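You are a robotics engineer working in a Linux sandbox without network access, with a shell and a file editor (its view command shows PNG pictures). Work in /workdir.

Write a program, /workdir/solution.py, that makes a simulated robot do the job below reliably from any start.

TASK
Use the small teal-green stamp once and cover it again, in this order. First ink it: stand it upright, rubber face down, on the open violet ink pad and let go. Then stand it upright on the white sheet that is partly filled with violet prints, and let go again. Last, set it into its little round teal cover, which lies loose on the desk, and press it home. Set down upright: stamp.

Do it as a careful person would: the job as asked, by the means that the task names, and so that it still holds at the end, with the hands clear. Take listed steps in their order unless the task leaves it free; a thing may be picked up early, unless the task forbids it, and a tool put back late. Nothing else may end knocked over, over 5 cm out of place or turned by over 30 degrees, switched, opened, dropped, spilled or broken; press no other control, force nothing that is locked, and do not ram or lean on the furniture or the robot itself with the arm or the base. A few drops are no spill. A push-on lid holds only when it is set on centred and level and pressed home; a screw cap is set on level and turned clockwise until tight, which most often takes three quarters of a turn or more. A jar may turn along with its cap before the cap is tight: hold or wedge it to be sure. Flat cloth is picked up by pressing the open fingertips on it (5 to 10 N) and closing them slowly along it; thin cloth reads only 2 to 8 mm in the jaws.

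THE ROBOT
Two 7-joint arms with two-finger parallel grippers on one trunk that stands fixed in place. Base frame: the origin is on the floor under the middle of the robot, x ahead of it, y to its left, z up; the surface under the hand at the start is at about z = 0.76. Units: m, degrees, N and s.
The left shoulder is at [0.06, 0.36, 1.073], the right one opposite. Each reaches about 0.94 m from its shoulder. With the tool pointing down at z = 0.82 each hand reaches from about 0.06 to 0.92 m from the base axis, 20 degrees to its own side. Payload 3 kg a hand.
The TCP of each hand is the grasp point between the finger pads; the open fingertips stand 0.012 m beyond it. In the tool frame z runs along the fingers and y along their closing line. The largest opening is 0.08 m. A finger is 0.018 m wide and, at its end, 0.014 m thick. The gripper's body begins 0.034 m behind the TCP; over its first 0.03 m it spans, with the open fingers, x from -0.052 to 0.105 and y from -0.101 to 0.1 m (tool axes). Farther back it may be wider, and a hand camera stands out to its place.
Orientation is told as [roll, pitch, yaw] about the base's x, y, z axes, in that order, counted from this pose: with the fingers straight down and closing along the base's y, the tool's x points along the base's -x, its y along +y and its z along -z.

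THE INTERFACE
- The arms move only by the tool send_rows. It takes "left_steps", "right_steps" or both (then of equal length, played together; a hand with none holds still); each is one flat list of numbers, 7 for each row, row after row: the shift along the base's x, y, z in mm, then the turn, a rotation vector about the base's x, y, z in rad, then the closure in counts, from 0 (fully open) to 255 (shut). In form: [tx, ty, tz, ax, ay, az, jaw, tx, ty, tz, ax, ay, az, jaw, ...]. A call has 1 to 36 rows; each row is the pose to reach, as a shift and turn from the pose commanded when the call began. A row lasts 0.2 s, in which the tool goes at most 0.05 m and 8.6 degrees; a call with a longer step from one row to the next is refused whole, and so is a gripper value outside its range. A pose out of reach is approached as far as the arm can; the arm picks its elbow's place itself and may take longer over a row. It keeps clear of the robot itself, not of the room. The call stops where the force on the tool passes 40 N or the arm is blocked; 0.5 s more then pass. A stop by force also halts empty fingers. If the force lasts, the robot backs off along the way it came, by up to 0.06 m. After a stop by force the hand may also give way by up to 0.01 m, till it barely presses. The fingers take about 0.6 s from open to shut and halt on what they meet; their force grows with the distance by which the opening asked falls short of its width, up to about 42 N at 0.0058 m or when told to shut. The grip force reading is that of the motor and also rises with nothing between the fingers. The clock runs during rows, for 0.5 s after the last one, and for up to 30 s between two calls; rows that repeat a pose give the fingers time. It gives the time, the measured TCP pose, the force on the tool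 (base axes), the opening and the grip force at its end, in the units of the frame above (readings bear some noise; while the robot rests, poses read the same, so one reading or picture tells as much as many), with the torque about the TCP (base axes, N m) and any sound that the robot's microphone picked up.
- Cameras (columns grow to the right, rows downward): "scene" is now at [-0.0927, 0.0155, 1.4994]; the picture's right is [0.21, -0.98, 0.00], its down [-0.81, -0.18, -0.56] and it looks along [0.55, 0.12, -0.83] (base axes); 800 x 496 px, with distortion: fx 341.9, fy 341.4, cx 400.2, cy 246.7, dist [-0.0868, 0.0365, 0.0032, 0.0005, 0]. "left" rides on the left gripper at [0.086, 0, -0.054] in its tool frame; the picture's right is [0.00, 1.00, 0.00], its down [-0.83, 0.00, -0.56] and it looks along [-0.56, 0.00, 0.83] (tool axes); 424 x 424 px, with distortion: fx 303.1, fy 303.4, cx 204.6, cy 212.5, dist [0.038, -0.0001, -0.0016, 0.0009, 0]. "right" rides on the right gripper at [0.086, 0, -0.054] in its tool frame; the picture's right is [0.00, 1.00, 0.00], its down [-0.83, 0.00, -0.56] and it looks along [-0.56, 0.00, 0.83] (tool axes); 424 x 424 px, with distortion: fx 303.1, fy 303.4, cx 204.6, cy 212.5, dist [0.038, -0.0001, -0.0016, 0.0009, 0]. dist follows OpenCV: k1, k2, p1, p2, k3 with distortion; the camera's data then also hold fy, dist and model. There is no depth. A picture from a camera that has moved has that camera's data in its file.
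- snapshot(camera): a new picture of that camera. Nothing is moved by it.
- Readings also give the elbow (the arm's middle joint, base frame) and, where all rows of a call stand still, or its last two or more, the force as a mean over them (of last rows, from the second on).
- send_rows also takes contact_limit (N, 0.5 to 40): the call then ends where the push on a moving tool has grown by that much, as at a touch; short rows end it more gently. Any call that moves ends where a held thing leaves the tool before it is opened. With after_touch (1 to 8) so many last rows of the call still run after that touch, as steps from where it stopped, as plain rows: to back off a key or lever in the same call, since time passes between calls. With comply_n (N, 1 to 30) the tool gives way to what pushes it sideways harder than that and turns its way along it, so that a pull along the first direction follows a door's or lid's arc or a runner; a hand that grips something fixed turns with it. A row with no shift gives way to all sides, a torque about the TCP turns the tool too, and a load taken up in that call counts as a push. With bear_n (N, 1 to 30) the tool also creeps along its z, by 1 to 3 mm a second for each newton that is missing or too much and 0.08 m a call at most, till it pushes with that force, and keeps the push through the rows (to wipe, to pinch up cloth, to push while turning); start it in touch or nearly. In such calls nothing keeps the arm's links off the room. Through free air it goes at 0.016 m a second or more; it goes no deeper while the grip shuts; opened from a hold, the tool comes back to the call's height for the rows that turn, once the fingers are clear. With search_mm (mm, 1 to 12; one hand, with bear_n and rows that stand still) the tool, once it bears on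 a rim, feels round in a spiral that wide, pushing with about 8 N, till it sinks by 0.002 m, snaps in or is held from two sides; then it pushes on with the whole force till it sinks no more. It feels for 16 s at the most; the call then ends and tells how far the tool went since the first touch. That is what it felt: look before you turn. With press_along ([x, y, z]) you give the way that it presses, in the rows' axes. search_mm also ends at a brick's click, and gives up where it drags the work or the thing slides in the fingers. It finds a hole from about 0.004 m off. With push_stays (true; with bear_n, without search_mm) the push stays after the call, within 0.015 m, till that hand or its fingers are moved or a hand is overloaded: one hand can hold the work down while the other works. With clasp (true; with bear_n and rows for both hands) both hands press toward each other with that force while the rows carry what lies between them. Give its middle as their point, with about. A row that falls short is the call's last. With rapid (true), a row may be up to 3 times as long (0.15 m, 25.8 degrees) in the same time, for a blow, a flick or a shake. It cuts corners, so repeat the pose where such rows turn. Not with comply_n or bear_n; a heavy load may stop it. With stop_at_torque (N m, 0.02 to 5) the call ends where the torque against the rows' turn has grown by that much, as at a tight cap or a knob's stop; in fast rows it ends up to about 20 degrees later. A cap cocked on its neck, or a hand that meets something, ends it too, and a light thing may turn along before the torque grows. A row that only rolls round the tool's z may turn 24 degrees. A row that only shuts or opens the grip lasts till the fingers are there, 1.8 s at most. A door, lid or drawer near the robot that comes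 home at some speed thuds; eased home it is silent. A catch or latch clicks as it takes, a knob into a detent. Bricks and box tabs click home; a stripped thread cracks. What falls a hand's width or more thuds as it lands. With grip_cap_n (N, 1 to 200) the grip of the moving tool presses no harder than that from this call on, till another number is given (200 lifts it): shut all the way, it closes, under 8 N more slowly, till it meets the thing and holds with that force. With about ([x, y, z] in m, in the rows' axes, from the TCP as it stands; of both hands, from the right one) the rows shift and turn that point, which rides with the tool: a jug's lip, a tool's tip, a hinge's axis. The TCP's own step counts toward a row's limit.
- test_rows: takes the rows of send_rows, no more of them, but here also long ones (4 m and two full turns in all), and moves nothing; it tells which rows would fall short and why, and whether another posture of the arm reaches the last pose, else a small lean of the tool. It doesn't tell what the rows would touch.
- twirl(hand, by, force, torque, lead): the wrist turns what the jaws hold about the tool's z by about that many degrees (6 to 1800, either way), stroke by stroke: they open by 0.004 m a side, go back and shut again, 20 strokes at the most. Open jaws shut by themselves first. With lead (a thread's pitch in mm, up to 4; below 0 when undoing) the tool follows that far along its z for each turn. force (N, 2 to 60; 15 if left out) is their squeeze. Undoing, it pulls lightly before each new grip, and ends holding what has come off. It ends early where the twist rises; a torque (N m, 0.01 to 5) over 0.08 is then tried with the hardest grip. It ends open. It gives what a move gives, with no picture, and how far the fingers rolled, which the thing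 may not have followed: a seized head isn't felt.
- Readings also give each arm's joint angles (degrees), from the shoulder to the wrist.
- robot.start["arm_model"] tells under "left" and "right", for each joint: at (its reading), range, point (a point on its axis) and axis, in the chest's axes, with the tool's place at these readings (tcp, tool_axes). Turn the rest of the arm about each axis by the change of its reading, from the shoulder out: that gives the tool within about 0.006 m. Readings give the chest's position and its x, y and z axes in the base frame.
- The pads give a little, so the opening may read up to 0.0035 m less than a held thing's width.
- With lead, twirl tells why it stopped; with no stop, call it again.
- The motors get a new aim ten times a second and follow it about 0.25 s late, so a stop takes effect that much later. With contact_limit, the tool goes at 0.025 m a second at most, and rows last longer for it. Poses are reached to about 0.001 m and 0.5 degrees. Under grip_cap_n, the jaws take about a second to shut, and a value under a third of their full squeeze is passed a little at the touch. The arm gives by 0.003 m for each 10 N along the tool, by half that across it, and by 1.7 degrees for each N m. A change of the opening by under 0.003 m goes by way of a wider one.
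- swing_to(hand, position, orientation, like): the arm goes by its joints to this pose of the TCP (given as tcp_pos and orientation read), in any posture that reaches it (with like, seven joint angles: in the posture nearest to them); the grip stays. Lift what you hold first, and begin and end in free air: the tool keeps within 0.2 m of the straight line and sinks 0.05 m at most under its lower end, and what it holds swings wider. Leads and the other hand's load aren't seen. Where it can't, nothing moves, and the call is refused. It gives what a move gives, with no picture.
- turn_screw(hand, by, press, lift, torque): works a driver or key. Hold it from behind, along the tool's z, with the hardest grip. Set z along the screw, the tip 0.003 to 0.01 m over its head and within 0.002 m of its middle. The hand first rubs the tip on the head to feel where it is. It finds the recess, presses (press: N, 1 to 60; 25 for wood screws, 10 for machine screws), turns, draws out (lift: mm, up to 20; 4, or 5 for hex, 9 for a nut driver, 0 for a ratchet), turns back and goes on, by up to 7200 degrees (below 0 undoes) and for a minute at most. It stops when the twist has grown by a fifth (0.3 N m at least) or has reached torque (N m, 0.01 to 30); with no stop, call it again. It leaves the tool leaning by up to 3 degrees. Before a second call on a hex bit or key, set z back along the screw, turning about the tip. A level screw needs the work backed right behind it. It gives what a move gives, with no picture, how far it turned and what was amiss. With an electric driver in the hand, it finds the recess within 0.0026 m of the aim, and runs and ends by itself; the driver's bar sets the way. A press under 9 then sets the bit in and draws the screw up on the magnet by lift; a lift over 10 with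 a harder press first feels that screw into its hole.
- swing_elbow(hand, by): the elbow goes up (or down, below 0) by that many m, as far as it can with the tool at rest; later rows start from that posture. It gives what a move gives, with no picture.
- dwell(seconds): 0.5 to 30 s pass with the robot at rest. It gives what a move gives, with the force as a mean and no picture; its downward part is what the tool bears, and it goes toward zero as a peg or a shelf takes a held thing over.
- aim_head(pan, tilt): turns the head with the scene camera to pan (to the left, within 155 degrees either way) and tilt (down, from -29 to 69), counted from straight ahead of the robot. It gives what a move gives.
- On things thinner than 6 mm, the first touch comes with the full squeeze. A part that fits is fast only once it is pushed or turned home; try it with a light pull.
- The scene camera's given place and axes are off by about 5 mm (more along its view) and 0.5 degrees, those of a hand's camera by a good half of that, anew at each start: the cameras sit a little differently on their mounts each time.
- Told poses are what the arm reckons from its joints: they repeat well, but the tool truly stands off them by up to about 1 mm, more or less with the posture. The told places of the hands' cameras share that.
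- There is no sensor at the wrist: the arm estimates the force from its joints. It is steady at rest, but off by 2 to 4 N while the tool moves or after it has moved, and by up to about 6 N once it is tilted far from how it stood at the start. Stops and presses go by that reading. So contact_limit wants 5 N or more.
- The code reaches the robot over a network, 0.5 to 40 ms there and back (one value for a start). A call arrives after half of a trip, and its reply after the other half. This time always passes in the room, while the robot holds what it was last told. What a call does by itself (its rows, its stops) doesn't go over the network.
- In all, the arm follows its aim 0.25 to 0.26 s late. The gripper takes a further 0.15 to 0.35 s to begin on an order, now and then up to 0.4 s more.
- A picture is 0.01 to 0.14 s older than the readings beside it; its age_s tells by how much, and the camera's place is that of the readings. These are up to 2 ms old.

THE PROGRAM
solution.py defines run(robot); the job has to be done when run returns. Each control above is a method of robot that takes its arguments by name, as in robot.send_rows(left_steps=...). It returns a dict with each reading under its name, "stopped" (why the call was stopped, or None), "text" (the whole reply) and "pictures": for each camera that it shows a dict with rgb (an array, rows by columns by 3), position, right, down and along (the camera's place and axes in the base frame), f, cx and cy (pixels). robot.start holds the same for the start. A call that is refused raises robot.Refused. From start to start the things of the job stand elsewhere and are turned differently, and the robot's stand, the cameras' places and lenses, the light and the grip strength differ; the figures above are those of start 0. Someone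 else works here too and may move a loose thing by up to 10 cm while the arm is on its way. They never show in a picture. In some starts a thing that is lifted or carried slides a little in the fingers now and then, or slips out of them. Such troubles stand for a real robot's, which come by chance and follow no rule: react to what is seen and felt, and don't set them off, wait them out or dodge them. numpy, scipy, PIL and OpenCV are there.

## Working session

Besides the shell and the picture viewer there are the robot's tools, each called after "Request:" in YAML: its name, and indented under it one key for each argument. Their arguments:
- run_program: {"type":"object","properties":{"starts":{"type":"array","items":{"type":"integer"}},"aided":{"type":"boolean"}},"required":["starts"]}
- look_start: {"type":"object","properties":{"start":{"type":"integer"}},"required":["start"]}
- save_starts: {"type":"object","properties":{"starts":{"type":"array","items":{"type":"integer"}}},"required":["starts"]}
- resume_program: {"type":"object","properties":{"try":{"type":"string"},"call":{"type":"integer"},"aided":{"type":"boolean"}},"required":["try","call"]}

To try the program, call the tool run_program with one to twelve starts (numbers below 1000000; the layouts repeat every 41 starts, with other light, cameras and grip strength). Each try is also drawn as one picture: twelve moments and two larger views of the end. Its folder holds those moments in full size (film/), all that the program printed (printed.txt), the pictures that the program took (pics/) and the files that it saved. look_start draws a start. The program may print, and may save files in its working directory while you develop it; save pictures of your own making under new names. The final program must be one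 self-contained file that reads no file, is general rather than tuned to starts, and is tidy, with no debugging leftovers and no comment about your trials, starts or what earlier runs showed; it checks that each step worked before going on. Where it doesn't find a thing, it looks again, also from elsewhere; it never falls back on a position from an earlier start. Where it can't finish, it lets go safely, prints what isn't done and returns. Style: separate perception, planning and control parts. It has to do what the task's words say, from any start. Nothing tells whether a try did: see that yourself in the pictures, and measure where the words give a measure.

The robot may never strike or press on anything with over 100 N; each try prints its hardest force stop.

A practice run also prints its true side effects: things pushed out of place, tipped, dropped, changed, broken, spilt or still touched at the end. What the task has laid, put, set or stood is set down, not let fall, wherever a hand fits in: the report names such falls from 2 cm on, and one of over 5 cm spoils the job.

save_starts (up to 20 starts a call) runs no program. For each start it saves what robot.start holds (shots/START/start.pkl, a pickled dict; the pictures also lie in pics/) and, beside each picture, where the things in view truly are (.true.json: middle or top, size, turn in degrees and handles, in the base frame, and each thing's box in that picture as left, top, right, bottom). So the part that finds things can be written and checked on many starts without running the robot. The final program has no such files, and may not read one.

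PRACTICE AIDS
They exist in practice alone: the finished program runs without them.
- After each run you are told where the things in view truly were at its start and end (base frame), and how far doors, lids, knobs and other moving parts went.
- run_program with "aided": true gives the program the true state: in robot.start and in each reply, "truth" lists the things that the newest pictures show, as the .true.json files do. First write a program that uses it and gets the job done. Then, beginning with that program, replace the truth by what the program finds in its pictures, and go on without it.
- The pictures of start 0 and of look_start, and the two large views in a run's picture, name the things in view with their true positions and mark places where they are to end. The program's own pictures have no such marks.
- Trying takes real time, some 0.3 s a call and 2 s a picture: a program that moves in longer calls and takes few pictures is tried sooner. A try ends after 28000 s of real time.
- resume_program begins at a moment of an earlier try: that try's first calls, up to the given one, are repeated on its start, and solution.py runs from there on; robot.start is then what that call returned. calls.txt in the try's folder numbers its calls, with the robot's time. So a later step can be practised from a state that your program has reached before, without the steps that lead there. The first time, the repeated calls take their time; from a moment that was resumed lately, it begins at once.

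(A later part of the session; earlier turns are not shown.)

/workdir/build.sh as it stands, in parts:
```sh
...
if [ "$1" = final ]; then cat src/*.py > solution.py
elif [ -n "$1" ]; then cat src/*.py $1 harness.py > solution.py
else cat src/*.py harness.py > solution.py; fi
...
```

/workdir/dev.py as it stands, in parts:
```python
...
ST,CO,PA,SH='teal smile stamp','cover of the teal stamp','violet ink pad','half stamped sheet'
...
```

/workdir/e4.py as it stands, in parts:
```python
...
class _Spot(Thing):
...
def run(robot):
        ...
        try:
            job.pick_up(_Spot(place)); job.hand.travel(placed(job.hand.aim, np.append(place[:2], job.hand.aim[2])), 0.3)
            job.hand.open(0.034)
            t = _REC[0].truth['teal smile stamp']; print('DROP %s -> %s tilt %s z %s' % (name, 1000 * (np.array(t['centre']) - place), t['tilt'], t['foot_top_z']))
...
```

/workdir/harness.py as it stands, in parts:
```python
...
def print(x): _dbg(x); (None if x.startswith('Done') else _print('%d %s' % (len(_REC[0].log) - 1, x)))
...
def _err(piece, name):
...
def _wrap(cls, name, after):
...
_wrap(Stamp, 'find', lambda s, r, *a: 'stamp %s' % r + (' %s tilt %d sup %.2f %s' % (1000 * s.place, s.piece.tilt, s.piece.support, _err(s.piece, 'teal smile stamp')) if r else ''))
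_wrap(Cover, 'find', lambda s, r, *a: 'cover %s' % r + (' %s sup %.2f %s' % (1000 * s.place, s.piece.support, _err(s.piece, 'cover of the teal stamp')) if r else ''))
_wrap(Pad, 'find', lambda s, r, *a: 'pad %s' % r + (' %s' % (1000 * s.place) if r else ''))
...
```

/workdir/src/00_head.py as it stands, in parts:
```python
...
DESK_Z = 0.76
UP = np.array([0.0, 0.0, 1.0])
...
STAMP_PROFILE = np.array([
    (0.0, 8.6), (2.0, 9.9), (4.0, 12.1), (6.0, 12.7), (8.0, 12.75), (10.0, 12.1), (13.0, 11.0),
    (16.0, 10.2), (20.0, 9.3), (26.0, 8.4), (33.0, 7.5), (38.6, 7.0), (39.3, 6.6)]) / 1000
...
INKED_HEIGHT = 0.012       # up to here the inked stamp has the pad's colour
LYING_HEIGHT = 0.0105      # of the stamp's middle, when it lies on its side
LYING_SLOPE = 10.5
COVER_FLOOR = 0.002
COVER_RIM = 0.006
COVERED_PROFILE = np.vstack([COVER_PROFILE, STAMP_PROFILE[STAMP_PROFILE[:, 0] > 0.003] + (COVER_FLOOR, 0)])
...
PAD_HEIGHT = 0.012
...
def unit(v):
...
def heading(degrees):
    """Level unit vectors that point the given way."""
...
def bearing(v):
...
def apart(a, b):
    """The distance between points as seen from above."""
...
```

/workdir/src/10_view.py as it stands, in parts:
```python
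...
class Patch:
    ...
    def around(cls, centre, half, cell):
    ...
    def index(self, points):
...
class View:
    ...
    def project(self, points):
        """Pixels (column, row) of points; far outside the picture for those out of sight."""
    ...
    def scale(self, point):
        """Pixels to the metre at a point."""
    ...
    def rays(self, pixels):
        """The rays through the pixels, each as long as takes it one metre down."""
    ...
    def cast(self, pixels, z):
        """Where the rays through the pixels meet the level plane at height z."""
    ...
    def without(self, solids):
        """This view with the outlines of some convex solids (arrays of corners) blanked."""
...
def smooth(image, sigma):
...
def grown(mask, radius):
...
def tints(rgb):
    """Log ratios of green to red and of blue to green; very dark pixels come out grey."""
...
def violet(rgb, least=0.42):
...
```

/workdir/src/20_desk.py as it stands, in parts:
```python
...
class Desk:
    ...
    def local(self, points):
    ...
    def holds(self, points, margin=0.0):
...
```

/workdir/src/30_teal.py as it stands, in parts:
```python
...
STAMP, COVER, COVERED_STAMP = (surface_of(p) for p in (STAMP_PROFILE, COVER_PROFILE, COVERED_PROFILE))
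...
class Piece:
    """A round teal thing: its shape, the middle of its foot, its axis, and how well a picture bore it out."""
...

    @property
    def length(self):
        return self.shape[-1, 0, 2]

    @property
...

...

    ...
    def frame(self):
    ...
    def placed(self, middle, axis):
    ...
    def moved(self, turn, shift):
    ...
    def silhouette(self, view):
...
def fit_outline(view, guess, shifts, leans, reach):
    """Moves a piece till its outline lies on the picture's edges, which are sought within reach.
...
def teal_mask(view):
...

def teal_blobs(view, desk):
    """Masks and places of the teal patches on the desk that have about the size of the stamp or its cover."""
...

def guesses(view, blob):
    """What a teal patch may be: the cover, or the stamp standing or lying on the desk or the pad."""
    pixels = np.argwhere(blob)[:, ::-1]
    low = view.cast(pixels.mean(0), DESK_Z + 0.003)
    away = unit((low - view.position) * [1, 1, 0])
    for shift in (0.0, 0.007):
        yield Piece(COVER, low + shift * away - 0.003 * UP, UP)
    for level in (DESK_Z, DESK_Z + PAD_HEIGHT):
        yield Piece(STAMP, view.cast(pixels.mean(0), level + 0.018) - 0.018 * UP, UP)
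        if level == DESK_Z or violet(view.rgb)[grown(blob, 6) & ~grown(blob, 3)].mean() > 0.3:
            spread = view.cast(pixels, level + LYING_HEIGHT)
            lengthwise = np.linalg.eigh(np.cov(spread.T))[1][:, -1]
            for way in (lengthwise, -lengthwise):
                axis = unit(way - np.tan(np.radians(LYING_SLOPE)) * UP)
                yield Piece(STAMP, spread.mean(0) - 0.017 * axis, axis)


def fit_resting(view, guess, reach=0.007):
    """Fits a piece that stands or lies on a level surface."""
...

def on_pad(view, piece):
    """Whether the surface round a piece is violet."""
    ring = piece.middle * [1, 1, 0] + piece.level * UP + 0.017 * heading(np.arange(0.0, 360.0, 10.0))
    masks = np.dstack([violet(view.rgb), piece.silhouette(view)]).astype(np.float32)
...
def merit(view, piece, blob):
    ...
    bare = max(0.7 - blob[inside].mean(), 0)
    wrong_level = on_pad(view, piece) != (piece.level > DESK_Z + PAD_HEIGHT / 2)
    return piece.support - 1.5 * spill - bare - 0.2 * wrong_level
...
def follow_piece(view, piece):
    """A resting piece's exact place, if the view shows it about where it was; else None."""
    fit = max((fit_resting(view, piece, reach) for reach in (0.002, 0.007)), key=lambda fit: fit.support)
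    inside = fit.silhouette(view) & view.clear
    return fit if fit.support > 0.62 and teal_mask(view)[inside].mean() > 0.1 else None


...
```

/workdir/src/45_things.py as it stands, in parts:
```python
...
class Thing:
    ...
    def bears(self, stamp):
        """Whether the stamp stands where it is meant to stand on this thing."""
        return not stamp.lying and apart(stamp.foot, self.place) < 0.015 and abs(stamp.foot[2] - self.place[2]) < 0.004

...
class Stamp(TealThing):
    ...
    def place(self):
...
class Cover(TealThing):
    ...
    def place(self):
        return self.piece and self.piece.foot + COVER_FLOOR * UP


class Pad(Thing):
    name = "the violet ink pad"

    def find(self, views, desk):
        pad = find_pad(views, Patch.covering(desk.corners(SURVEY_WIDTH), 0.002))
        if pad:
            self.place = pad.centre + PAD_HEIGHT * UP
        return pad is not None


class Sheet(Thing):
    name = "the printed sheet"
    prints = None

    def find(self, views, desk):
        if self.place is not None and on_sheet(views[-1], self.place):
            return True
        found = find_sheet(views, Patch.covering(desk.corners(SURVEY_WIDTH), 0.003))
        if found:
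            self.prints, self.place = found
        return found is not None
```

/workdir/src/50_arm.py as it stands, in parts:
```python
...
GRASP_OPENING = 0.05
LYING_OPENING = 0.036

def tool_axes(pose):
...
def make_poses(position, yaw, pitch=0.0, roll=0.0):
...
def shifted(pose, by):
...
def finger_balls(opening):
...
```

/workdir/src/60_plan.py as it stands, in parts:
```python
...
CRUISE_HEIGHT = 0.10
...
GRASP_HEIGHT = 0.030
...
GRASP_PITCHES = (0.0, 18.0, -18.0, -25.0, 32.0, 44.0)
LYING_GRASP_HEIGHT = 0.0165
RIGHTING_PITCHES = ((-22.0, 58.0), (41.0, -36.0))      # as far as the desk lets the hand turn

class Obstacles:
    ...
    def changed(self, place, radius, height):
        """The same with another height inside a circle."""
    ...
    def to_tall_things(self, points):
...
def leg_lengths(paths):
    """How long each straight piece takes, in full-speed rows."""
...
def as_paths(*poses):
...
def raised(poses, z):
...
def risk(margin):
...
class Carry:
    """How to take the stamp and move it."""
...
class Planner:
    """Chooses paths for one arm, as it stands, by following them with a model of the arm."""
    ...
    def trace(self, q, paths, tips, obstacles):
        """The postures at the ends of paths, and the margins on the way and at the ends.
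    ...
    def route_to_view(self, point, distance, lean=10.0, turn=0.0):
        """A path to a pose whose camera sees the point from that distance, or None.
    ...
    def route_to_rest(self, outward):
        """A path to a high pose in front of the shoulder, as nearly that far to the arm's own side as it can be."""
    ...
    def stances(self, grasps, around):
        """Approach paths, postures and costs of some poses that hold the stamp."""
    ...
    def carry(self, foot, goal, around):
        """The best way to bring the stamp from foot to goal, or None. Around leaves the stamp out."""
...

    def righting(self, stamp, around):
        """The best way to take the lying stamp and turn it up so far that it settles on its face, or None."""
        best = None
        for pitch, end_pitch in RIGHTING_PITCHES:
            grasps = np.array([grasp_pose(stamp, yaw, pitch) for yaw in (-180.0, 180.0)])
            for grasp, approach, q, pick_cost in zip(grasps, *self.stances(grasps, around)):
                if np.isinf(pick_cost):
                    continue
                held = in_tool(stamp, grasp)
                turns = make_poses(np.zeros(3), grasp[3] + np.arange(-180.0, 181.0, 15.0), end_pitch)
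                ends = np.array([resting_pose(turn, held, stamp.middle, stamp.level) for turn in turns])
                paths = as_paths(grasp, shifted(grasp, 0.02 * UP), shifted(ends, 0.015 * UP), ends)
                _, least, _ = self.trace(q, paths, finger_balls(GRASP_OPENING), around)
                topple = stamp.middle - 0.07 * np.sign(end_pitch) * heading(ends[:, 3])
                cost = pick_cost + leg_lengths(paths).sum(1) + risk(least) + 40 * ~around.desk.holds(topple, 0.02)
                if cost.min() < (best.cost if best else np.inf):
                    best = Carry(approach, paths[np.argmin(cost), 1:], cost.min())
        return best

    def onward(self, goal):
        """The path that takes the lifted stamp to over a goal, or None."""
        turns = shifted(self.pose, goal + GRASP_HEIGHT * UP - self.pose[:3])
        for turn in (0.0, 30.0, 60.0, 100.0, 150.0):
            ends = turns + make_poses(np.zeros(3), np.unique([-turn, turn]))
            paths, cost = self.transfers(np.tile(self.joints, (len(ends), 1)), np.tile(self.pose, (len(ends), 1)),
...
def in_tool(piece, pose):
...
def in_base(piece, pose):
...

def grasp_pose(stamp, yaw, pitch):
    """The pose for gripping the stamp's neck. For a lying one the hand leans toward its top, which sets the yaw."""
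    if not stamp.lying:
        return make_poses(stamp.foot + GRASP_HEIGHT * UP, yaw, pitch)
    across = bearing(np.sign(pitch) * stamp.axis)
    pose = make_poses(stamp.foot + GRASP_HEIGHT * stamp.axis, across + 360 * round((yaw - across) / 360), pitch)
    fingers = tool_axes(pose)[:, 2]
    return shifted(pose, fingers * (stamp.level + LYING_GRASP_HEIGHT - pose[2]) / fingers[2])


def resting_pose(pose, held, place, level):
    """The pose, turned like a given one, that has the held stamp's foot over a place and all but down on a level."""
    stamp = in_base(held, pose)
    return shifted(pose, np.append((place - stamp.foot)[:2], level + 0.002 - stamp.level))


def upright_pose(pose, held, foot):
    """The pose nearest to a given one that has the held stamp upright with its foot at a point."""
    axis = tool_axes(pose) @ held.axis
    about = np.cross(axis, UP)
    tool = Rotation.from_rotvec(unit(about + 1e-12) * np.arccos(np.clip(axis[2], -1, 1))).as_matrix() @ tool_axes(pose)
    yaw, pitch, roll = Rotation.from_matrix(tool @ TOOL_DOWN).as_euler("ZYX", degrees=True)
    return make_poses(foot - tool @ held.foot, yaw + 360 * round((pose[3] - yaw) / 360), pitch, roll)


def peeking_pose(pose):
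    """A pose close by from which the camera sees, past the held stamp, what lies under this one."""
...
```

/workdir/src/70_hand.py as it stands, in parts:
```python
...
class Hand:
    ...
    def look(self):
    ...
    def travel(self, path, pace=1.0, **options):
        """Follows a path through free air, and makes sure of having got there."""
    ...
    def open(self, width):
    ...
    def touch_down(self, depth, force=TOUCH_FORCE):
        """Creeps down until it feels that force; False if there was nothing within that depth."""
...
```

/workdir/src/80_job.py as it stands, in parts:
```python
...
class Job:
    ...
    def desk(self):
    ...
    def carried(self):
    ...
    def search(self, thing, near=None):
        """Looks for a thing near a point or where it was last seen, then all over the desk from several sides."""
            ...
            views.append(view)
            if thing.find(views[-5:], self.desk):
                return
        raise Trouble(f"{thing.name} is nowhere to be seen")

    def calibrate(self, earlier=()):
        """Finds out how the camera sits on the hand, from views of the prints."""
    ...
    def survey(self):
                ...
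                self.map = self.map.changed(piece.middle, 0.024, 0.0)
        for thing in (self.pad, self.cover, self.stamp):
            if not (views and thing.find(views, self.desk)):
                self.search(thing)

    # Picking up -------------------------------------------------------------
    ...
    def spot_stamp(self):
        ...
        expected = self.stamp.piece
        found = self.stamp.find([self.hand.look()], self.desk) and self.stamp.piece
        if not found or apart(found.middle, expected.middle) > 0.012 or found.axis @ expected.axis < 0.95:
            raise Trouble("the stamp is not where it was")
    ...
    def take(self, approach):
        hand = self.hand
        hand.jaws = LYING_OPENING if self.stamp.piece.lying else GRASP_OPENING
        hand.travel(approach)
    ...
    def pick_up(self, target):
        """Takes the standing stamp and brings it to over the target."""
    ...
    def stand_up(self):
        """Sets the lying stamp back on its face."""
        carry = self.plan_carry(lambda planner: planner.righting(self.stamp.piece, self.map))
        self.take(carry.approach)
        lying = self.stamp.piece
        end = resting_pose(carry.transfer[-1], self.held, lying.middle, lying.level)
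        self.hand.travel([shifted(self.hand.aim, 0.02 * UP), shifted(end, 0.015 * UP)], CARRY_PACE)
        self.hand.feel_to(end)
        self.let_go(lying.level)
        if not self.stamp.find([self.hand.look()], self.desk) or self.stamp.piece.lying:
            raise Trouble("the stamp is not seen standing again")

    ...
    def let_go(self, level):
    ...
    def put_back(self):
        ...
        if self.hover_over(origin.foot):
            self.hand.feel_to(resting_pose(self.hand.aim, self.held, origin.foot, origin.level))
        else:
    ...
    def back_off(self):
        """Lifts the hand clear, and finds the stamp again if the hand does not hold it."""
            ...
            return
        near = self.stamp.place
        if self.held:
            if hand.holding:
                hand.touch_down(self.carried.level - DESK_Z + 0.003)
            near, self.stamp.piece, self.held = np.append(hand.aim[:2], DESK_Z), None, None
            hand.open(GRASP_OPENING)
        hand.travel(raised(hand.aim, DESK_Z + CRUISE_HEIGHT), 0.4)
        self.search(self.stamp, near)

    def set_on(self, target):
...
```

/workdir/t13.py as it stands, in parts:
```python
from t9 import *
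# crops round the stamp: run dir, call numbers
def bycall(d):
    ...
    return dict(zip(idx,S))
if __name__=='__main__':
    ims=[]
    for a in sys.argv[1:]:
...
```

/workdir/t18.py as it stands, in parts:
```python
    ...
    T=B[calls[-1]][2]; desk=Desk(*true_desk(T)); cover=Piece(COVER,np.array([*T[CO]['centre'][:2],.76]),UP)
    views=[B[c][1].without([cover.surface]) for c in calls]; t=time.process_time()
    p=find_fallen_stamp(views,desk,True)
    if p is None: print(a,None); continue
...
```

```bash
cd /workdir && cat > src/35_fallen.py <<'E'
# ----------------------------------------------------------------------------
# Perception: the stamp after a fall, when it may stand, lean or lie anyhow
# ----------------------------------------------------------------------------
SKIN = STAMP[STAMP[:, 0, 2] > 0.004][::-4, ::8].reshape(-1, 3)
CORE_HEIGHTS = np.arange(0.007, 0.036, 0.0025)
CORE_RADII = np.interp(CORE_HEIGHTS, *STAMP_PROFILE.T)


class TealRegion:
    """A teal patch in one view, with the ink-coloured parts round it that may belong to the stamp too."""

    def __init__(self, view, blob, place):
        stained = blob | violet(view.rgb) | (tints(smooth(view.rgb, 0.8))[0] > 0.22)
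        self.distances = [ndimage.distance_transform_edt(~m & view.clear) / view.scale(place) for m in (blob, stained)]
        border = np.argwhere(blob & grown(~blob, 1))[:, ::-1]
        self.rays = unit(view.rays(border[np.linspace(0, len(border) - 1, 60).astype(int)]))
        self.view = view

    def misses(self, stamp):
        """How far the stamp stands out of the patch, and the patch out of the stamp."""
        pixels = self.view.project(stamp.foot + SKIN @ stamp.frame).T[::-1]
        off_teal, off_stains = (ndimage.map_coordinates(d, pixels, order=1, mode="nearest") for d in self.distances)
        core = stamp.foot + np.outer(CORE_HEIGHTS, stamp.axis) - self.view.position
        spilt = (np.linalg.norm(np.cross(self.rays[:, None], core), axis=-1) - CORE_RADII).min(1)
        return np.append(off_stains + 0.2 * off_teal * (SKIN[:, 2] > INKED_HEIGHT), np.maximum(spilt, 0))


def fit_regions(regions, middle, axis, may_lean=True):
    """The stamp near a given pose that best explains the regions, and its miss in mm, with leaning held against it."""
    guess = Piece(STAMP, middle, axis)

    def posed(x):
        return guess.placed(middle + 0.01 * x[:3], axis + may_lean * x[3:] @ guess.frame[:2])

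    def misses(x):
        stamp = posed(x)
        return 1000 * np.concatenate([region.misses(stamp) for region in regions])

    fit = least_squares(misses, np.zeros(5), loss="soft_l1", xtol=3e-3, max_nfev=30)
    return posed(fit.x), np.abs(fit.fun).mean() + 0.03 * may_lean


def find_fallen_stamp(views, desk, verbose=False):
    """The stamp as the last view and two before it agree on it, or None."""
    sightings = [(view, blob, place) for view in views for blob, place in teal_blobs(view, desk)]
    fits = []
    for middle in [place for view, _, place in sightings if view is views[-1]]:
        nearby = [sighting for sighting in sightings if apart(sighting[2], middle) < 0.03][-3:]
        if nearby[0][0] is not views[-1]:
            regions = [TealRegion(*sighting) for sighting in nearby]
            fits.append(fit_regions(regions, middle, UP, may_lean=False))
            fits += [fit_regions(regions, middle, axis) for axis in (UP, *heading(np.arange(0.0, 360.0, 60.0)))]
    if verbose: print('   ', ' '.join('%d:%.2f' % (s.tilt, m) for s, m in fits))
    fits = [(stamp, miss) for stamp, miss in fits if miss < 0.5 and -0.005 < stamp.level - DESK_Z < PAD_HEIGHT + 0.005]
    return min(fits, key=lambda fit: fit[1])[0] if fits else None


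E
python3 - <<'E'
s=open('/workdir/t18.py').read()
s=s.replace("views=[B[c][1].without([cover.surface])","views=[B[c][1].without([cover.middle+1.15*(cover.surface-cover.middle)]*(not os.environ.get('NOBLANK')))")
open('/workdir/t18.py','w').write(s)
E
python3 t18.py 023_start6:40,42 023_start6:42,44 023_start1:40,42 023_start1:42,44  021_start3:34,36 022_start9:49,52 022_start7:56,58 022_start7:58,60 022_start2:49,51 022_start2:77,79 022_start2:90,92 022_start5:49,51 022_start8:66,68 022_start9:39,42 022_start2:39,42 022_start8:40,43 022_start5:39,42 022_start8:56,59;  NOBLANK=1 python3 t18.py 022_start2:90,92 022_start2:9,11 022_start2:9,11,13 022_start6:9,11,13 022_start12:9,11 023_start1:40,42
```

```text
    0:1.05 34:0.33 34:0.33 94:0.47 110:0.07 110:0.07 110:0.07 34:0.33
023_start6:40,42 sup 0.00 tilt 110.1/112 level 0.3 err [-0.6  0.3 -0.8] 0.2s
    0:0.98 30:0.30 30:0.30 96:0.64 110:0.07 110:0.07 110:0.07 30:0.30
023_start6:42,44 sup 0.00 tilt 110.4/112 level 0.0 err [-0.6  0.4 -0.9] 0.3s
    0:1.03 36:0.35 50:0.34 91:0.38 109:0.06 109:0.06 109:0.06 63:0.44
023_start1:40,42 sup 0.00 tilt 109.5/112 level 0.4 err [-0.3  0.2 -0.8] 0.2s
    0:1.25 36:0.31 36:0.31 36:0.31 110:0.07 110:0.07 35:0.36 36:0.31
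023_start1:42,44 sup 0.00 tilt 110.9/112 level 0.1 err [-0.1  0.2 -0.7] 0.3s
    0:1.04 23:0.64 44:0.89 177:0.54 101:0.16 101:0.16 40:0.90 40:0.90
021_start3:34,36 sup 0.00 tilt 101.7/101 level 0.6 err [-1.2  1.3  0.2] 0.3s
    0:0.69 21:0.36 101:0.08 55:0.52 55:0.51 55:0.51 101:0.08 101:0.08
022_start9:49,52 sup 0.00 tilt 101.7/101 level -0.6 err [ 0.3  0.1 -1. ] 0.3s
    0:0.13 1:0.12 101:0.90 179:0.51 80:0.69 81:0.69 173:0.48 1:0.12
022_start7:56,58 sup 0.00 tilt 1.9/0 level -1.0 err [-0.  -1.2 -0.7] 0.3s
    0:0.14 4:0.12 4:0.12 4:0.12 123:0.76 79:0.78 79:0.78 97:0.75
022_start7:58,60 sup 0.00 tilt 4.9/0 level -1.1 err [-0.3 -1.3 -0.4] 0.3s
    0:0.13 3:0.14 2:0.15 163:0.29 63:0.84 65:0.84 173:0.29 172:0.29
022_start2:49,51 sup 0.00 tilt 0.0/0 level -0.8 err [ 1.1 -1.2 -0.8] 0.3s
    0:0.19 2:0.20 2:0.20 167:0.45 59:0.64 59:0.64 166:0.43 133:0.58
022_start2:77,79 sup 0.00 tilt 0.0/0 level -2.0 err [ 0.8 -1.7 -2. ] 0.3s
    0:0.16 2:0.16 108:0.59 101:0.60 168:0.40 64:0.66 64:0.66 167:0.37
022_start2:90,92 sup 0.00 tilt 0.0/0 level 0.3 err [-0.1 -0.9  0.3] 0.2s
    0:0.26 1:0.26 173:0.46 174:0.46 69:0.84 68:0.84 173:0.47 1:0.26
022_start5:49,51 sup 0.00 tilt 0.0/0 level -1.4 err [ 0.1  0.3 -1.4] 0.3s
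    0:0.03 2:0.05 106:0.78 157:0.50 168:0.33 89:0.65 117:0.64 114:0.67
022_start8:66,68 sup 0.00 tilt 0.0/0 level 1.0 err [0.4 0.  1. ] 0.3s
    0:0.06 11:0.07 11:0.07 165:0.27 161:0.26 163:0.26 165:0.27 44:0.08
022_start9:39,42 sup 0.00 tilt 0.0/0 level 11.1 err [ 1.3 -0.5 -0.9] 0.3s
    0:0.07 4:0.09 53:0.11 152:0.31 78:0.25 78:0.24 78:0.24 65:0.12
022_start2:39,42 sup 0.00 tilt 0.0/0 level 7.7 err [ 3.3 -1.9 -4.3] 0.3s
    0:0.05 7:0.07 49:0.09 9:0.07 50:0.09 88:0.36 104:0.37 90:0.36
022_start8:40,43 sup 0.00 tilt 0.0/0 level 12.2 err [0.3 0.2 0.2] 0.3s
    0:0.06 1:0.09 164:0.41 11:0.08 11:0.08 158:0.24 119:0.36 104:0.36
022_start5:39,42 sup 0.00 tilt 0.0/0 level 11.7 err [ 0.6  0.3 -0.3] 0.3s
    0:0.03 0:0.10 94:0.19 11:0.04 94:0.19 96:0.41 99:0.39 132:0.90
022_start8:56,59 sup 0.00 tilt 0.0/0 level -0.2 err [ 1.1  1.3 -0.2] 0.2s
    0:0.16 2:0.16 108:0.59 95:0.59 168:0.40 64:0.66 64:0.66 167:0.37 0:0.98 40:0.12 136:0.10 134:0.10 139:0.10 41:0.12 40:0.12 136:0.10
022_start2:90,92 sup 0.00 tilt 0.0/0 level 0.3 err [-0.1 -0.9  0.3] 0.5s
    
022_start2:9,11 None
    
022_start2:9,11,13 None
    
022_start6:9,11,13 None
    
022_start12:9,11 None
    0:1.95 89:0.86 89:0.86 149:1.98 102:0.48 102:0.48 89:0.86 89:0.86
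023_start1:40,42 sup 0.00 tilt 102.3/112 level 1.6 err [ 2.5 -1.4 -1.6] 0.3s
```

```bash
cd /workdir && python3 - <<'E'
def sub(f,a,b):
    s=open(f).read(); assert s.count(a)==1,(f,a,s.count(a)); open(f,'w').write(s.replace(a,b))
f='src/35_fallen.py'
sub(f,''', desk, verbose=False):''',''', desk):''')
sub(f,'''    if verbose: print('   ', ' '.join('%d:%.2f' % (s.tilt, m) for s, m in fits))
''','')
f='src/30_teal.py'
sub(f,'''    @property
    def lying(self):
        return self.tilt > 45
''','''    @property
    def fallen(self):
        return self.tilt > 8
''')
s=open(f).read()
a=s.index('def guesses('); b=s.index('def on_pad(')
s=s[:a]+'''def guesses(view, blob):
    """What a teal patch may be: the cover, or the stamp standing on the desk or the pad."""
    pixel = ndimage.center_of_mass(blob)[::-1]
    low = view.cast(pixel, DESK_Z + 0.003)
    away = unit((low - view.position) * [1, 1, 0])
    for shift in (0.0, 0.007):
        yield Piece(COVER, low + shift * away - 0.003 * UP, UP)
    for level in (DESK_Z, DESK_Z + PAD_HEIGHT):
        yield Piece(STAMP, view.cast(pixel, level + 0.018) - 0.018 * UP, UP)


def fit_standing(view, guess, reach=0.007):
    return fit_outline(view, guess, 0.01 * np.eye(3)[:2], np.zeros((0, 3)), reach)


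'''+s[b:]
s=s.replace('fit_resting','fit_standing')
open(f,'w').write(s)
sub(f,'''    """A resting piece's exact place, if the view shows it about where it was; else None."""
    fit = max((fit_standing(view, piece, reach) for reach in (0.002, 0.007)), key=lambda fit: fit.support)
    inside = fit.silhouette(view) & view.clear
    return fit if fit.support > 0.62 and teal_mask(view)[inside].mean() > 0.1 else None
''','''    """The piece, placed more exactly if it stands, provided that the view shows it about where it was; else None."""
    if not piece.fallen:
        piece = max((fit_standing(view, piece, reach) for reach in (0.002, 0.007)), key=lambda fit: fit.support)
    inside = piece.silhouette(view) & view.clear
    return piece if (piece.fallen or piece.support > 0.62) and teal_mask(view)[inside].sum() > 0.1 * inside.sum() else None
''')
sub(f,"ring = piece.middle * [1, 1, 0] + piece.level * UP + 0.017","ring = piece.foot + 0.017")
sub(f,"(piece.level > DESK_Z + PAD_HEIGHT / 2)","(piece.foot[2] > DESK_Z + PAD_HEIGHT / 2)")
f='src/00_head.py'
sub(f,'''LYING_HEIGHT = 0.0105      # of the stamp's middle, when it lies on its side
LYING_SLOPE = 10.5
''','''LYING_TILT = 101.0         # of the stamp's axis, when it lies on its side
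SELF_RIGHTING = 26.0       # from this tilt it still drops back on its face
''')
f='src/45_things.py'
sub(f,'return not stamp.lying and','return not stamp.fallen and')
sub(f,'''        return self.piece and self.piece.foot + COVER_FLOOR * UP

''','''        return self.piece and self.piece.foot + COVER_FLOOR * UP

    def hidden_in(self, view):
        return view.without([self.piece.middle + 1.15 * (self.piece.surface - self.piece.middle)])


class LostStamp(Stamp):
    """The stamp while nothing is known of its pose. It takes two views to find it."""

    def __init__(self, cover):
        self.cover = cover

    def find(self, views, desk):
        stamp = find_fallen_stamp([self.cover.hidden_in(view) for view in views], desk)
        if stamp is None:
            return False
        level = DESK_Z + PAD_HEIGHT * (stamp.level > DESK_Z + PAD_HEIGHT / 2)
        if stamp.fallen:
            self.piece = stamp.moved(np.eye(3), (level - stamp.level) * UP)
        else:
            in_cover = apart(stamp.middle, self.cover.place) < 0.005
            self.piece = Piece(STAMP, np.append(stamp.middle[:2], self.cover.place[2] if in_cover else level), UP)
        return True

''')
f='src/60_plan.py'
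sub(f,'''LYING_GRASP_HEIGHT = 0.0165
''','')
s=open(f).read()
a=s.index('    def righting('); b=s.index('    def onward(')
s=s[:a]+'''    def righting(self, stamp, around):
        """The best way to take the fallen stamp and turn it up so far that it settles on its face, or None.

        One that is propped too steeply for that is first laid flat.
        """
        best, spot = None, righting_spot(stamp)
        for pitch, utmost in RIGHTING_PITCHES:
            most = abs(utmost - pitch)
            turn = min(stamp.tilt, most) if stamp.tilt < most + SELF_RIGHTING else stamp.tilt - LYING_TILT
            grasps = np.array([grasp_pose(stamp, yaw, pitch) for yaw in (-180.0, 180.0)])
            for grasp, approach, q, pick_cost in zip(grasps, *self.stances(grasps, around)):
                if np.isinf(pick_cost):
                    continue
                turns = make_poses(np.zeros(3), grasp[3] + np.arange(-180.0, 181.0, 15.0), pitch + np.sign(utmost) * turn)
                ends = np.array([resting_pose(pose, in_tool(stamp, grasp), spot) for pose in turns])
                paths = as_paths(grasp, shifted(grasp, 0.02 * UP), shifted(ends, 0.015 * UP), ends)
                _, least, _ = self.trace(q, paths, finger_balls(GRASP_OPENING), around)
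                topple = spot - 0.06 * np.sign(utmost) * heading(ends[:, 3])
                cost = pick_cost + leg_lengths(paths).sum(1) + risk(least) + 40 * ~around.desk.holds(topple, 0.02)
                if cost.min() < (best.cost if best else np.inf):
                    best = Carry(approach, paths[np.argmin(cost), 1:], cost.min())
        return best

'''+s[b:]
a=s.index('def grasp_pose('); b=s.index('def upright_pose(')
s=s[:a]+'''def grasp_pose(stamp, yaw, pitch):
    """The pose for gripping the stamp's neck. For a fallen one the hand leans toward its top, which sets the yaw."""
    neck = stamp.foot + GRASP_HEIGHT * stamp.axis
    if not stamp.fallen:
        return make_poses(neck, yaw, pitch)
    across = bearing(np.sign(pitch) * stamp.axis)
    pose = make_poses(neck, across + 360 * round((yaw - across) / 360), pitch)
    fingers = tool_axes(pose)[:, 2]
    return shifted(pose, fingers / fingers[2] * 0.008 * np.sin(np.radians(stamp.tilt)))


def righting_spot(stamp):
    """A flat place for the fallen stamp to stand: where it lies, or downhill from what it is propped on."""
    if abs(stamp.tilt - LYING_TILT) < 5:
        return np.append(stamp.middle[:2], stamp.level)
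    downhill = heading(bearing(stamp.axis)) * (-1 if 45 < stamp.tilt < LYING_TILT else 1)
    return np.append(stamp.middle[:2], stamp.level) + 0.04 * downhill


def resting_pose(pose, held, place):
    """The pose, turned like a given one, that has the held stamp all but down, with its foot over a place."""
    stamp = in_base(held, pose)
    return shifted(pose, place + 0.002 * UP - np.append(stamp.foot[:2], stamp.level))


'''+s[b:]
open(f,'w').write(s)
sub('src/50_arm.py','LYING_OPENING = 0.036','FALLEN_OPENING = 0.036')
f='src/80_job.py'
s=open(f).read().replace('.piece.lying','.piece.fallen').replace('LYING_OPENING','FALLEN_OPENING'); open(f,'w').write(s)
sub(f,'''        """Sets the lying stamp back on its face."""''','''        """Sets the fallen stamp back on its face."""''')
sub(f,'''        lying = self.stamp.piece
        end = resting_pose(carry.transfer[-1], self.held, lying.middle, lying.level)
''','''        spot = righting_spot(self.stamp.piece)
        end = resting_pose(carry.transfer[-1], self.held, spot)
''')
sub(f,'''        self.let_go(lying.level)
        if not self.stamp.find([self.hand.look()], self.desk) or self.stamp.piece.fallen:
''','''        self.let_go(spot[2])
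        if not self.stamp.find([self.hand.look()], self.desk):
''')
sub(f,'resting_pose(self.hand.aim, self.held, origin.foot, origin.level)','resting_pose(self.hand.aim, self.held, origin.foot)')
sub(f,'''self.desk) and not self.stamp.piece.fallen
        if not (seen''','''self.desk)
        if not (seen''')
sub(f,'''        for thing in (self.pad, self.cover, self.stamp):
            if not (views and thing.find(views, self.desk)):
                self.search(thing)
''','''        for thing in (self.pad, self.cover):
            if not (views and thing.find(views, self.desk)):
                self.search(thing)
        if not (views and self.stamp.find(views, self.desk)):
            self.seek_stamp()
''')
sub(f,'''    def calibrate(self, earlier=()):''','''    def seek_stamp(self, near=None):
        lost = LostStamp(self.cover)
        self.search(lost, near)
        self.stamp.piece = lost.piece

    def calibrate(self, earlier=()):''')
sub(f,'''        near = self.stamp.place
        if self.held:
            if hand.holding:
                hand.touch_down(self.carried.level - DESK_Z + 0.003)
            near, self.stamp.piece, self.held = np.append(hand.aim[:2], DESK_Z), None, None
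            hand.open(GRASP_OPENING)
        hand.travel(raised(hand.aim, DESK_Z + CRUISE_HEIGHT), 0.4)
        self.search(self.stamp, near)
''','''        if self.held:
            if hand.holding:
                hand.touch_down(self.carried.level - DESK_Z + 0.003)
            self.let_go(DESK_Z)
        hand.travel(raised(hand.aim, DESK_Z + CRUISE_HEIGHT), 0.4)
        self.seek_stamp(self.stamp.place)
''')
sub(f,'''        found = self.stamp.find([self.hand.look()], self.desk) and self.stamp.piece
''','''        found = self.stamp.find([self.cover.hidden_in(self.hand.look())], self.desk) and self.stamp.piece
''')
sub('harness.py',"_wrap(Cover, 'find'","_wrap(LostStamp, 'find', lambda s, r, *a: 'lost %s' % r + (' %s tilt %d level %.0f %s' % (1000 * s.place, s.piece.tilt, 1000 * (s.piece.level - DESK_Z), _err(s.piece, 'teal smile stamp')) if r else ''))\n_wrap(Cover, 'find'")
s=open('e4.py').read().replace('.piece.lying','.piece.fallen').replace('''        try:
            job.pick_up(_Spot(place));''','''        try:
            try: job.pick_up(_Spot(place))
            except Trouble as e: print('again'); job.back_off(); job.pick_up(_Spot(place))
            pass;''')
open('e4.py','w').write(s)
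E
sed -i 's/fit_resting/fit_standing/' t*.py; sed -i 's/,desk,True)/,desk)/' t18.py; ./build.sh e4.py
```

```text
1865 solution.py
```

Request:
run_program:
  starts: [6,12]
  aided: true

```text
start 6: the program ran to its end; ended at 258 s after 139 calls; force stops 0; side effects: none; picture: runs/024_start6/film.png
truly, at the start (base frame, m): teal smile stamp middle [0.611, 0.116, 0.78], turned -67.0 degrees; violet ink pad middle [0.527, 0.05, 0.766], turned -29.0 degrees; half stamped sheet middle [0.623, -0.141, 0.76], its own corners [[0.463, -0.055, 0.76], [0.489, -0.264, 0.76], [0.784, -0.227, 0.76], [0.758, -0.019, 0.761]], 100% lying open; cover of the teal stamp middle [0.584, 0.265, 0.763], turned 173.0 degrees; lid of the violet ink pad middle [0.7, 0.25, 0.766], turned -90.0 degrees; pink wink stamp middle [0.638, -0.015, 0.782], turned -50.0 degrees; cream heart stamp middle [0.671, -0.009, 0.782], turned -100.0 degrees; cover of the pink stamp middle [0.638, -0.015, 0.763], turned -50.0 degrees; cover of the cream stamp middle [0.671, -0.009, 0.763], turned -100.0 degrees
truly, at the end (base frame, m): teal smile stamp middle [0.544, 0.082, 0.792], turned -116.0 degrees; violet ink pad middle [0.527, 0.05, 0.766], turned -29.0 degrees; half stamped sheet middle [0.623, -0.141, 0.76], its own corners [[0.463, -0.055, 0.76], [0.489, -0.264, 0.76], [0.784, -0.227, 0.76], [0.758, -0.019, 0.761]], 100% lying open; cover of the teal stamp middle [0.584, 0.266, 0.763], turned 171.0 degrees; pink wink stamp middle [0.638, -0.015, 0.782], turned -50.0 degrees; cover of the pink stamp middle [0.638, -0.015, 0.763], turned -50.0 degrees; cream heart stamp middle [0.671, -0.009, 0.782], turned -100.0 degrees; cover of the cream stamp middle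 [0.671, -0.009, 0.763], turned -100.0 degrees; lid of the violet ink pad middle [0.7, 0.25, 0.766], turned -90.0 degrees; lid of the red ink pad middle [0.54, -0.68, 0.77], turned -86.0 degrees; red ink pad middle [0.54, -0.678, 0.766], turned -86.0 degrees
31 DROP lid -> [ 0.  1. 32.] tilt 0 z [0.772, 0.812]
48 DROP cover3 -> [-1.3  0.3 21. ] tilt 0 z [0.763, 0.803]
65 DROP cover6 -> [-0.3 -4.7 21. ] tilt 0 z [0.763, 0.803]
82 DROP cover10 -> [-48.3 -20.7   9. ] tilt 101 z [0.753, 0.788]
114 DROP padedge -> [-1.1 -0.2  8. ] tilt 0 z [0.76, 0.8]
132 DROP padedge2 -> [ 0.5  0.5 20. ] tilt 0 z [0.772, 0.812]
139 calls, pictures 36, cpu 19

start 12: the program ran to its end; ended at 327 s after 170 calls; force stops 0; side effects: none; picture: runs/024_start12/film.png
truly, at the start (base frame, m): teal smile stamp middle [0.595, 0.288, 0.78], turned 89.0 degrees; violet ink pad middle [0.703, 0.155, 0.766], turned 85.0 degrees; half stamped sheet middle [0.623, -0.141, 0.76], its own corners [[0.463, -0.055, 0.76], [0.489, -0.264, 0.76], [0.784, -0.227, 0.76], [0.758, -0.019, 0.761]], 100% lying open; cover of the teal stamp middle [0.56, 0.228, 0.763], turned -86.0 degrees; pink wink stamp middle [0.638, -0.015, 0.782], turned -50.0 degrees; cream heart stamp middle [0.671, -0.009, 0.782], turned -100.0 degrees; cover of the pink stamp middle [0.638, -0.015, 0.763], turned -50.0 degrees; cover of the cream stamp middle [0.671, -0.009, 0.763], turned -100.0 degrees; lid of the violet ink pad middle [0.7, 0.25, 0.766], turned -90.0 degrees
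truly, at the end (base frame, m): teal smile stamp middle [0.666, 0.157, 0.792], turned -2.0 degrees; violet ink pad middle [0.703, 0.155, 0.766], turned 85.0 degrees; half stamped sheet middle [0.623, -0.141, 0.76], its own corners [[0.463, -0.055, 0.76], [0.489, -0.264, 0.76], [0.784, -0.227, 0.76], [0.758, -0.019, 0.761]], 100% lying open; cover of the teal stamp middle [0.56, 0.228, 0.763], turned -85.0 degrees; pink wink stamp middle [0.638, -0.015, 0.782], turned -50.0 degrees; cream heart stamp middle [0.671, -0.009, 0.782], turned -100.0 degrees; cover of the pink stamp middle [0.638, -0.015, 0.763], turned -50.0 degrees; cover of the cream stamp middle [0.671, -0.009, 0.763], turned -100.0 degrees; lid of the violet ink pad middle [0.7, 0.25, 0.766], turned -90.0 degrees; lid of the red ink pad middle [0.54, -0.68, 0.77], turned -86.0 degrees; red ink pad middle [0.54, -0.678, 0.766], turned -86.0 degrees
31 DROP lid -> [ 0.  0. 32.] tilt 0 z [0.772, 0.812]
48 DROP cover3 -> [-4.4  0.6 21. ] tilt 0 z [0.763, 0.803]
65 DROP cover6 -> [  2.6 -28.4  12. ] tilt 112 z [0.752, 0.796]
85 trouble the stamp is not seen standing again
114 DROP cover10 -> [-56.4  26.6   9. ] tilt 101 z [0.75, 0.791]
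146 DROP padedge -> [0.9 0.2 8. ] tilt 0 z [0.76, 0.8]
163 DROP padedge2 -> [-0.1 -0.1 20. ] tilt 0 z [0.772, 0.812]
170 calls, pictures 44, cpu 18
```

```bash
cd /workdir && grep -v "plan_carry\|find stamp True.*sup \(0.9\|1.0\|0.8\)" runs/024_start12/debug.txt | sed -n '5,100p' | cut -c1-150; grep "lost\|False" runs/024_start6/debug.txt | cut -c1-150
```

```text
DROP lid -> [ 0.  0. 32.] tilt 0 z [0.772, 0.812]
   36 find lost False
   38 find lost True [700.1 249.3 772. ] tilt 0 level 12 err [ 0.1 -0.7 -0.4] true tilt 0
DROP cover3 -> [-4.4  0.6 21. ] tilt 0 z [0.763, 0.803]
   53 find lost False
   55 find lost True [559.7 227.  762. ] tilt 0 level 2 err [ 0.7 -1.  -1.4] true tilt 0
DROP cover6 -> [  2.6 -28.4  12. ] tilt 112 z [0.752, 0.796]
   70 find lost False
   72 find lost True [560.6 222.6 781. ] tilt 112 level 0 err [-0.9 -0.5 -0.4] true tilt 112
   75 find stamp True [560.6 222.6 781. ] tilt 112 sup 0.00 err [-0.9 -0.5 -0.4] true tilt 112
   78 find stamp True [560.6 222.6 781. ] tilt 112 sup 0.00 err [-0.9 -0.5 -0.4] true tilt 112
   85 find stamp False
trouble the stamp is not seen standing again
   88 find lost False
   90 find lost True [566.  164.6 773.8] tilt 98 level 0 err [-0.4  0.2 -0.2] true tilt 101
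   93 find stamp True [566.  164.6 773.8] tilt 98 sup 0.00 err [-0.4  0.2 -0.2] true tilt 101
   96 find stamp True [566.  164.6 773.8] tilt 98 sup 0.00 err [-0.4  0.2 -0.2] true tilt 101
DROP cover10 -> [-56.4  26.6   9. ] tilt 101 z [0.75, 0.791]
  119 find lost False
  121 find lost True [501.2 236.8 774. ] tilt 100 level 0 err [-0.5  0.6 -0.6] true tilt 101
  124 find stamp True [501.2 236.8 774. ] tilt 100 sup 0.00 err [-0.5  0.6 -0.6] true tilt 101
  127 find stamp True [501.2 236.8 774. ] tilt 100 sup 0.00 err [-0.5  0.6 -0.6] true tilt 101
DROP padedge -> [0.9 0.2 8. ] tilt 0 z [0.76, 0.8]
  151 find lost False
  153 find lost True [706.5 200.  760. ] tilt 0 level 0 err [-0.5 -1.  -0.4] true tilt 0
DROP padedge2 -> [-0.1 -0.1 20. ] tilt 0 z [0.772, 0.812]
  168 find lost False
  170 find lost True [665.7 156.3 772. ] tilt 0 level 12 err [-0.3 -0.7 -0.4] true tilt 0
calls, pictures 44, cpu 18
   36 find lost False
   38 find lost True [699.9 250.5 772. ] tilt 0 level 12 err [-0.1 -0.5 -0.4] true tilt 0
   53 find lost False
   55 find lost True [585.9 264.9 762. ] tilt 0 level 2 err [-0.1 -0.1 -1.4] true tilt 0
   70 find lost False
   72 find lost True [583.5 265.4 762. ] tilt 0 level 2 err [-0.5 -0.6 -1.4] true tilt 0
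   87 find lost False
   89 find lost True [545.  251.3 773.7] tilt 97 level 0 err [0.8 0.4 0. ] true tilt 101
  120 find lost False
  122 find lost True [566.7  26.9 760. ] tilt 0 level 0 err [ 0.7 -0.1 -0.4] true tilt 0
  137 find lost False
  139 find lost True [543.2  81.4 772. ] tilt 0 level 12 err [-0.8 -0.6 -0.4] true tilt 0
```

```bash
cd /workdir && python3 - <<'E'
def sub(f,a,b):
    s=open(f).read(); assert s.count(a)==1,(f,a,s.count(a)); open(f,'w').write(s.replace(a,b))
sub('src/00_head.py','COVER_FLOOR = 0.002\n',"COVER_FLOOR = 0.002        # the stamp's foot is this high when it is pressed home\nCOVER_SEAT = 0.003         # and this high when it stands loose in the cover\n")
f='src/45_things.py'
s=open(f).read()
a=s.index("        if stamp is None:\n            return False\n        level"); b=s.index('class Pad(')
s=s[:a]+'''        self.piece = stamp and settled(stamp, self.cover.piece)
        return stamp is not None


'''+s[b:]
open(f,'w').write(s)
s=open('src/35_fallen.py').read()
s+='''def settled(stamp, cover):
    """A roughly known stamp, put exactly as it can rest: on the desk, in the cover, or on the pad or its lid."""
    level = DESK_Z + PAD_HEIGHT * (stamp.level > DESK_Z + PAD_HEIGHT / 2)
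    if not stamp.fallen:
        stamp = stamp.placed(stamp.middle, UP)
        level = DESK_Z + COVER_SEAT if apart(stamp.foot, cover.foot) < 0.005 else level
    elif abs(stamp.tilt - LYING_TILT) < 5:
        stamp = stamp.placed(stamp.middle, heading(bearing(stamp.axis)) + UP / np.tan(np.radians(LYING_TILT)))
    return replace(stamp, foot=stamp.foot + (level - stamp.level) * UP)


'''
open('src/35_fallen.py','w').write(s)
sub('src/60_plan.py','if abs(stamp.tilt - LYING_TILT) < 5:','if abs(stamp.tilt - LYING_TILT) < 1:')
E
cat > t21.py <<'E'
from t4 import *
rng=np.random.default_rng(int(sys.argv[1])); res=[]
for s in map(int,sys.argv[2:]):
    d,T,desk,ob,arm,q,pose=setup(s); _,_,_,_,rarm,rq,rpose=setup(s,'right')
    foot=lambda n:np.array([*T[n]['centre'][:2],.76])
    P=Planner(arm,q,pose,0.05,ob); go(P,P.route_to_view(desk.place(desk.near+0.25,desk.wall-0.5),0.42)); q0,p0=P.joints,P.pose
    R=Planner(rarm,rq,rpose,0.05,ob); go(R,R.route_to_rest(0.14))
    pts=[foot(ST),foot(PA),foot(SH)-0.075*heading(desk.turn+15),foot(CO)]; out=''
    for k in range(6):
        i=k%3; m=pts[i]+rng.random()*(pts[i+1]-pts[i])+0.035*heading(rng.random()*360)
        if not desk.holds(m,0.015) or ob.to_tall_things(m)<0.02: continue
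        st=settled(Piece(STAMP,m,UP).placed(m+0.01*UP,heading(rng.random()*360)-0.19*UP),Piece(COVER,m+1,UP))
        P.joints,P.pose=q0,p0; P.obstacles=ob; r=P.route_to_view(m,0.26,32,60)
        if r is not None: go(P,r)
        P.obstacles=R.obstacles=ob.changed(m,0.014,0.026)
        c=P.righting(st,ob); h='L'
        if c is None: c=R.righting(st,ob); h='R'
        out+=' | %s'%('NONE(%.2f w%.2f t%.2f)'%(apart(m,arm.shoulder),desk.wall-desk.local(m)[1],ob.to_tall_things(m)) if c is None else '%s%d c%d'%(h,c.transfer[0,4],c.cost)); res.append(h if c else 'N')
    print(s,out,flush=True)
print({k:res.count(k) for k in 'LRN'})
E
(OMP_NUM_THREADS=1 python3 t21.py 0 $(seq 0 2 40) > /tmp/a.txt & OMP_NUM_THREADS=1 python3 t21.py 1 $(seq 1 2 39) > /tmp/b.txt; wait); cat /tmp/a.txt; tail -1 /tmp/b.txt
```

```text
0  | NONE(0.58 w0.26 t0.20) | L41 c125 | L-22 c108 | L41 c122 | R-22 c106 | L-22 c99
2  | L41 c123 | L41 c136 | L-22 c136 | L41 c136 | L-22 c114 | L41 c126
4  | NONE(0.73 w0.28 t0.17) | L41 c129 | L41 c154 | L41 c146 | NONE(0.79 w0.37 t0.08) | NONE(0.83 w0.57 t0.09)
6  | L-22 c103 | L41 c121 | NONE(0.60 w0.40 t0.07) | L41 c138 | L-22 c106 | L-22 c123
8  | L-22 c101 | L-22 c120 | L41 c142 | L41 c132 | L41 c132 | NONE(0.78 w0.18 t0.31)
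10  | NONE(0.74 w0.35 t0.11) | R-22 c117 | R-22 c113 | L41 c133 | L-22 c111
12  | L41 c137 | L41 c133 | L41 c173 | NONE(0.71 w0.55 t0.07) | L41 c139
14  | L41 c128 | L-22 c109 | NONE(0.74 w0.40 t0.05) | L-22 c105 | L-22 c122
16  | NONE(0.65 w0.25 t0.20) | NONE(0.60 w0.36 t0.10) | R-22 c111 | NONE(0.75 w0.28 t0.20) | L41 c134 | NONE(0.87 w0.50 t0.15)
18  | NONE(0.66 w0.10 t0.34) | NONE(0.63 w0.42 t0.05) | R41 c130 | L-22 c108 | L-22 c112 | NONE(0.85 w0.43 t0.15)
20  | NONE(0.56 w0.41 t0.11) | NONE(0.66 w0.55 t0.11) | L-22 c118 | L-22 c99 | L-22 c99 | NONE(0.63 w0.41 t0.05)
22  | L41 c134 | L-22 c108 | L-22 c111 | L41 c124 | L41 c133 | L-22 c117
24  | L-22 c106 | R-22 c114 | NONE(0.80 w0.41 t0.05) | NONE(0.74 w0.25 t0.20) | L-22 c113 | NONE(0.73 w0.39 t0.06)
26  | L41 c131 | L-22 c112 | NONE(0.89 w0.59 t0.13) | L41 c132 | L-22 c99 | NONE(0.92 w0.61 t0.16)
28  | L-22 c109 | R-22 c107 | NONE(0.77 w0.30 t0.14) | R-22 c109 | L41 c150
30  | L-22 c107 | L41 c129 | R-22 c110 | L-22 c105 | L-22 c101 | L-22 c101
32  | L-22 c111 | NONE(0.75 w0.56 t0.12) | L41 c145 | L-22 c103 | NONE(0.78 w0.37 t0.07) | L-22 c98
34  | L-22 c99 | L-22 c129 | NONE(0.86 w0.26 t0.25) | L-22 c104 | L41 c133
36  | L-22 c102 | R-22 c108 | L41 c137 | L41 c126 | L-22 c120 | R-22 c109
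38  | L-22 c99 | L41 c133 | NONE(0.67 w0.47 t0.03) | L-22 c105 | L-22 c114 | NONE(0.69 w0.50 t0.03)
40  | L41 c125 | NONE(0.61 w0.45 t0.07) | L-22 c110 | L-22 c99 | NONE(0.64 w0.46 t0.04) | L-22 c111
{'L': 78, 'R': 11, 'N': 32}
{'L': 79, 'R': 7, 'N': 29}
```

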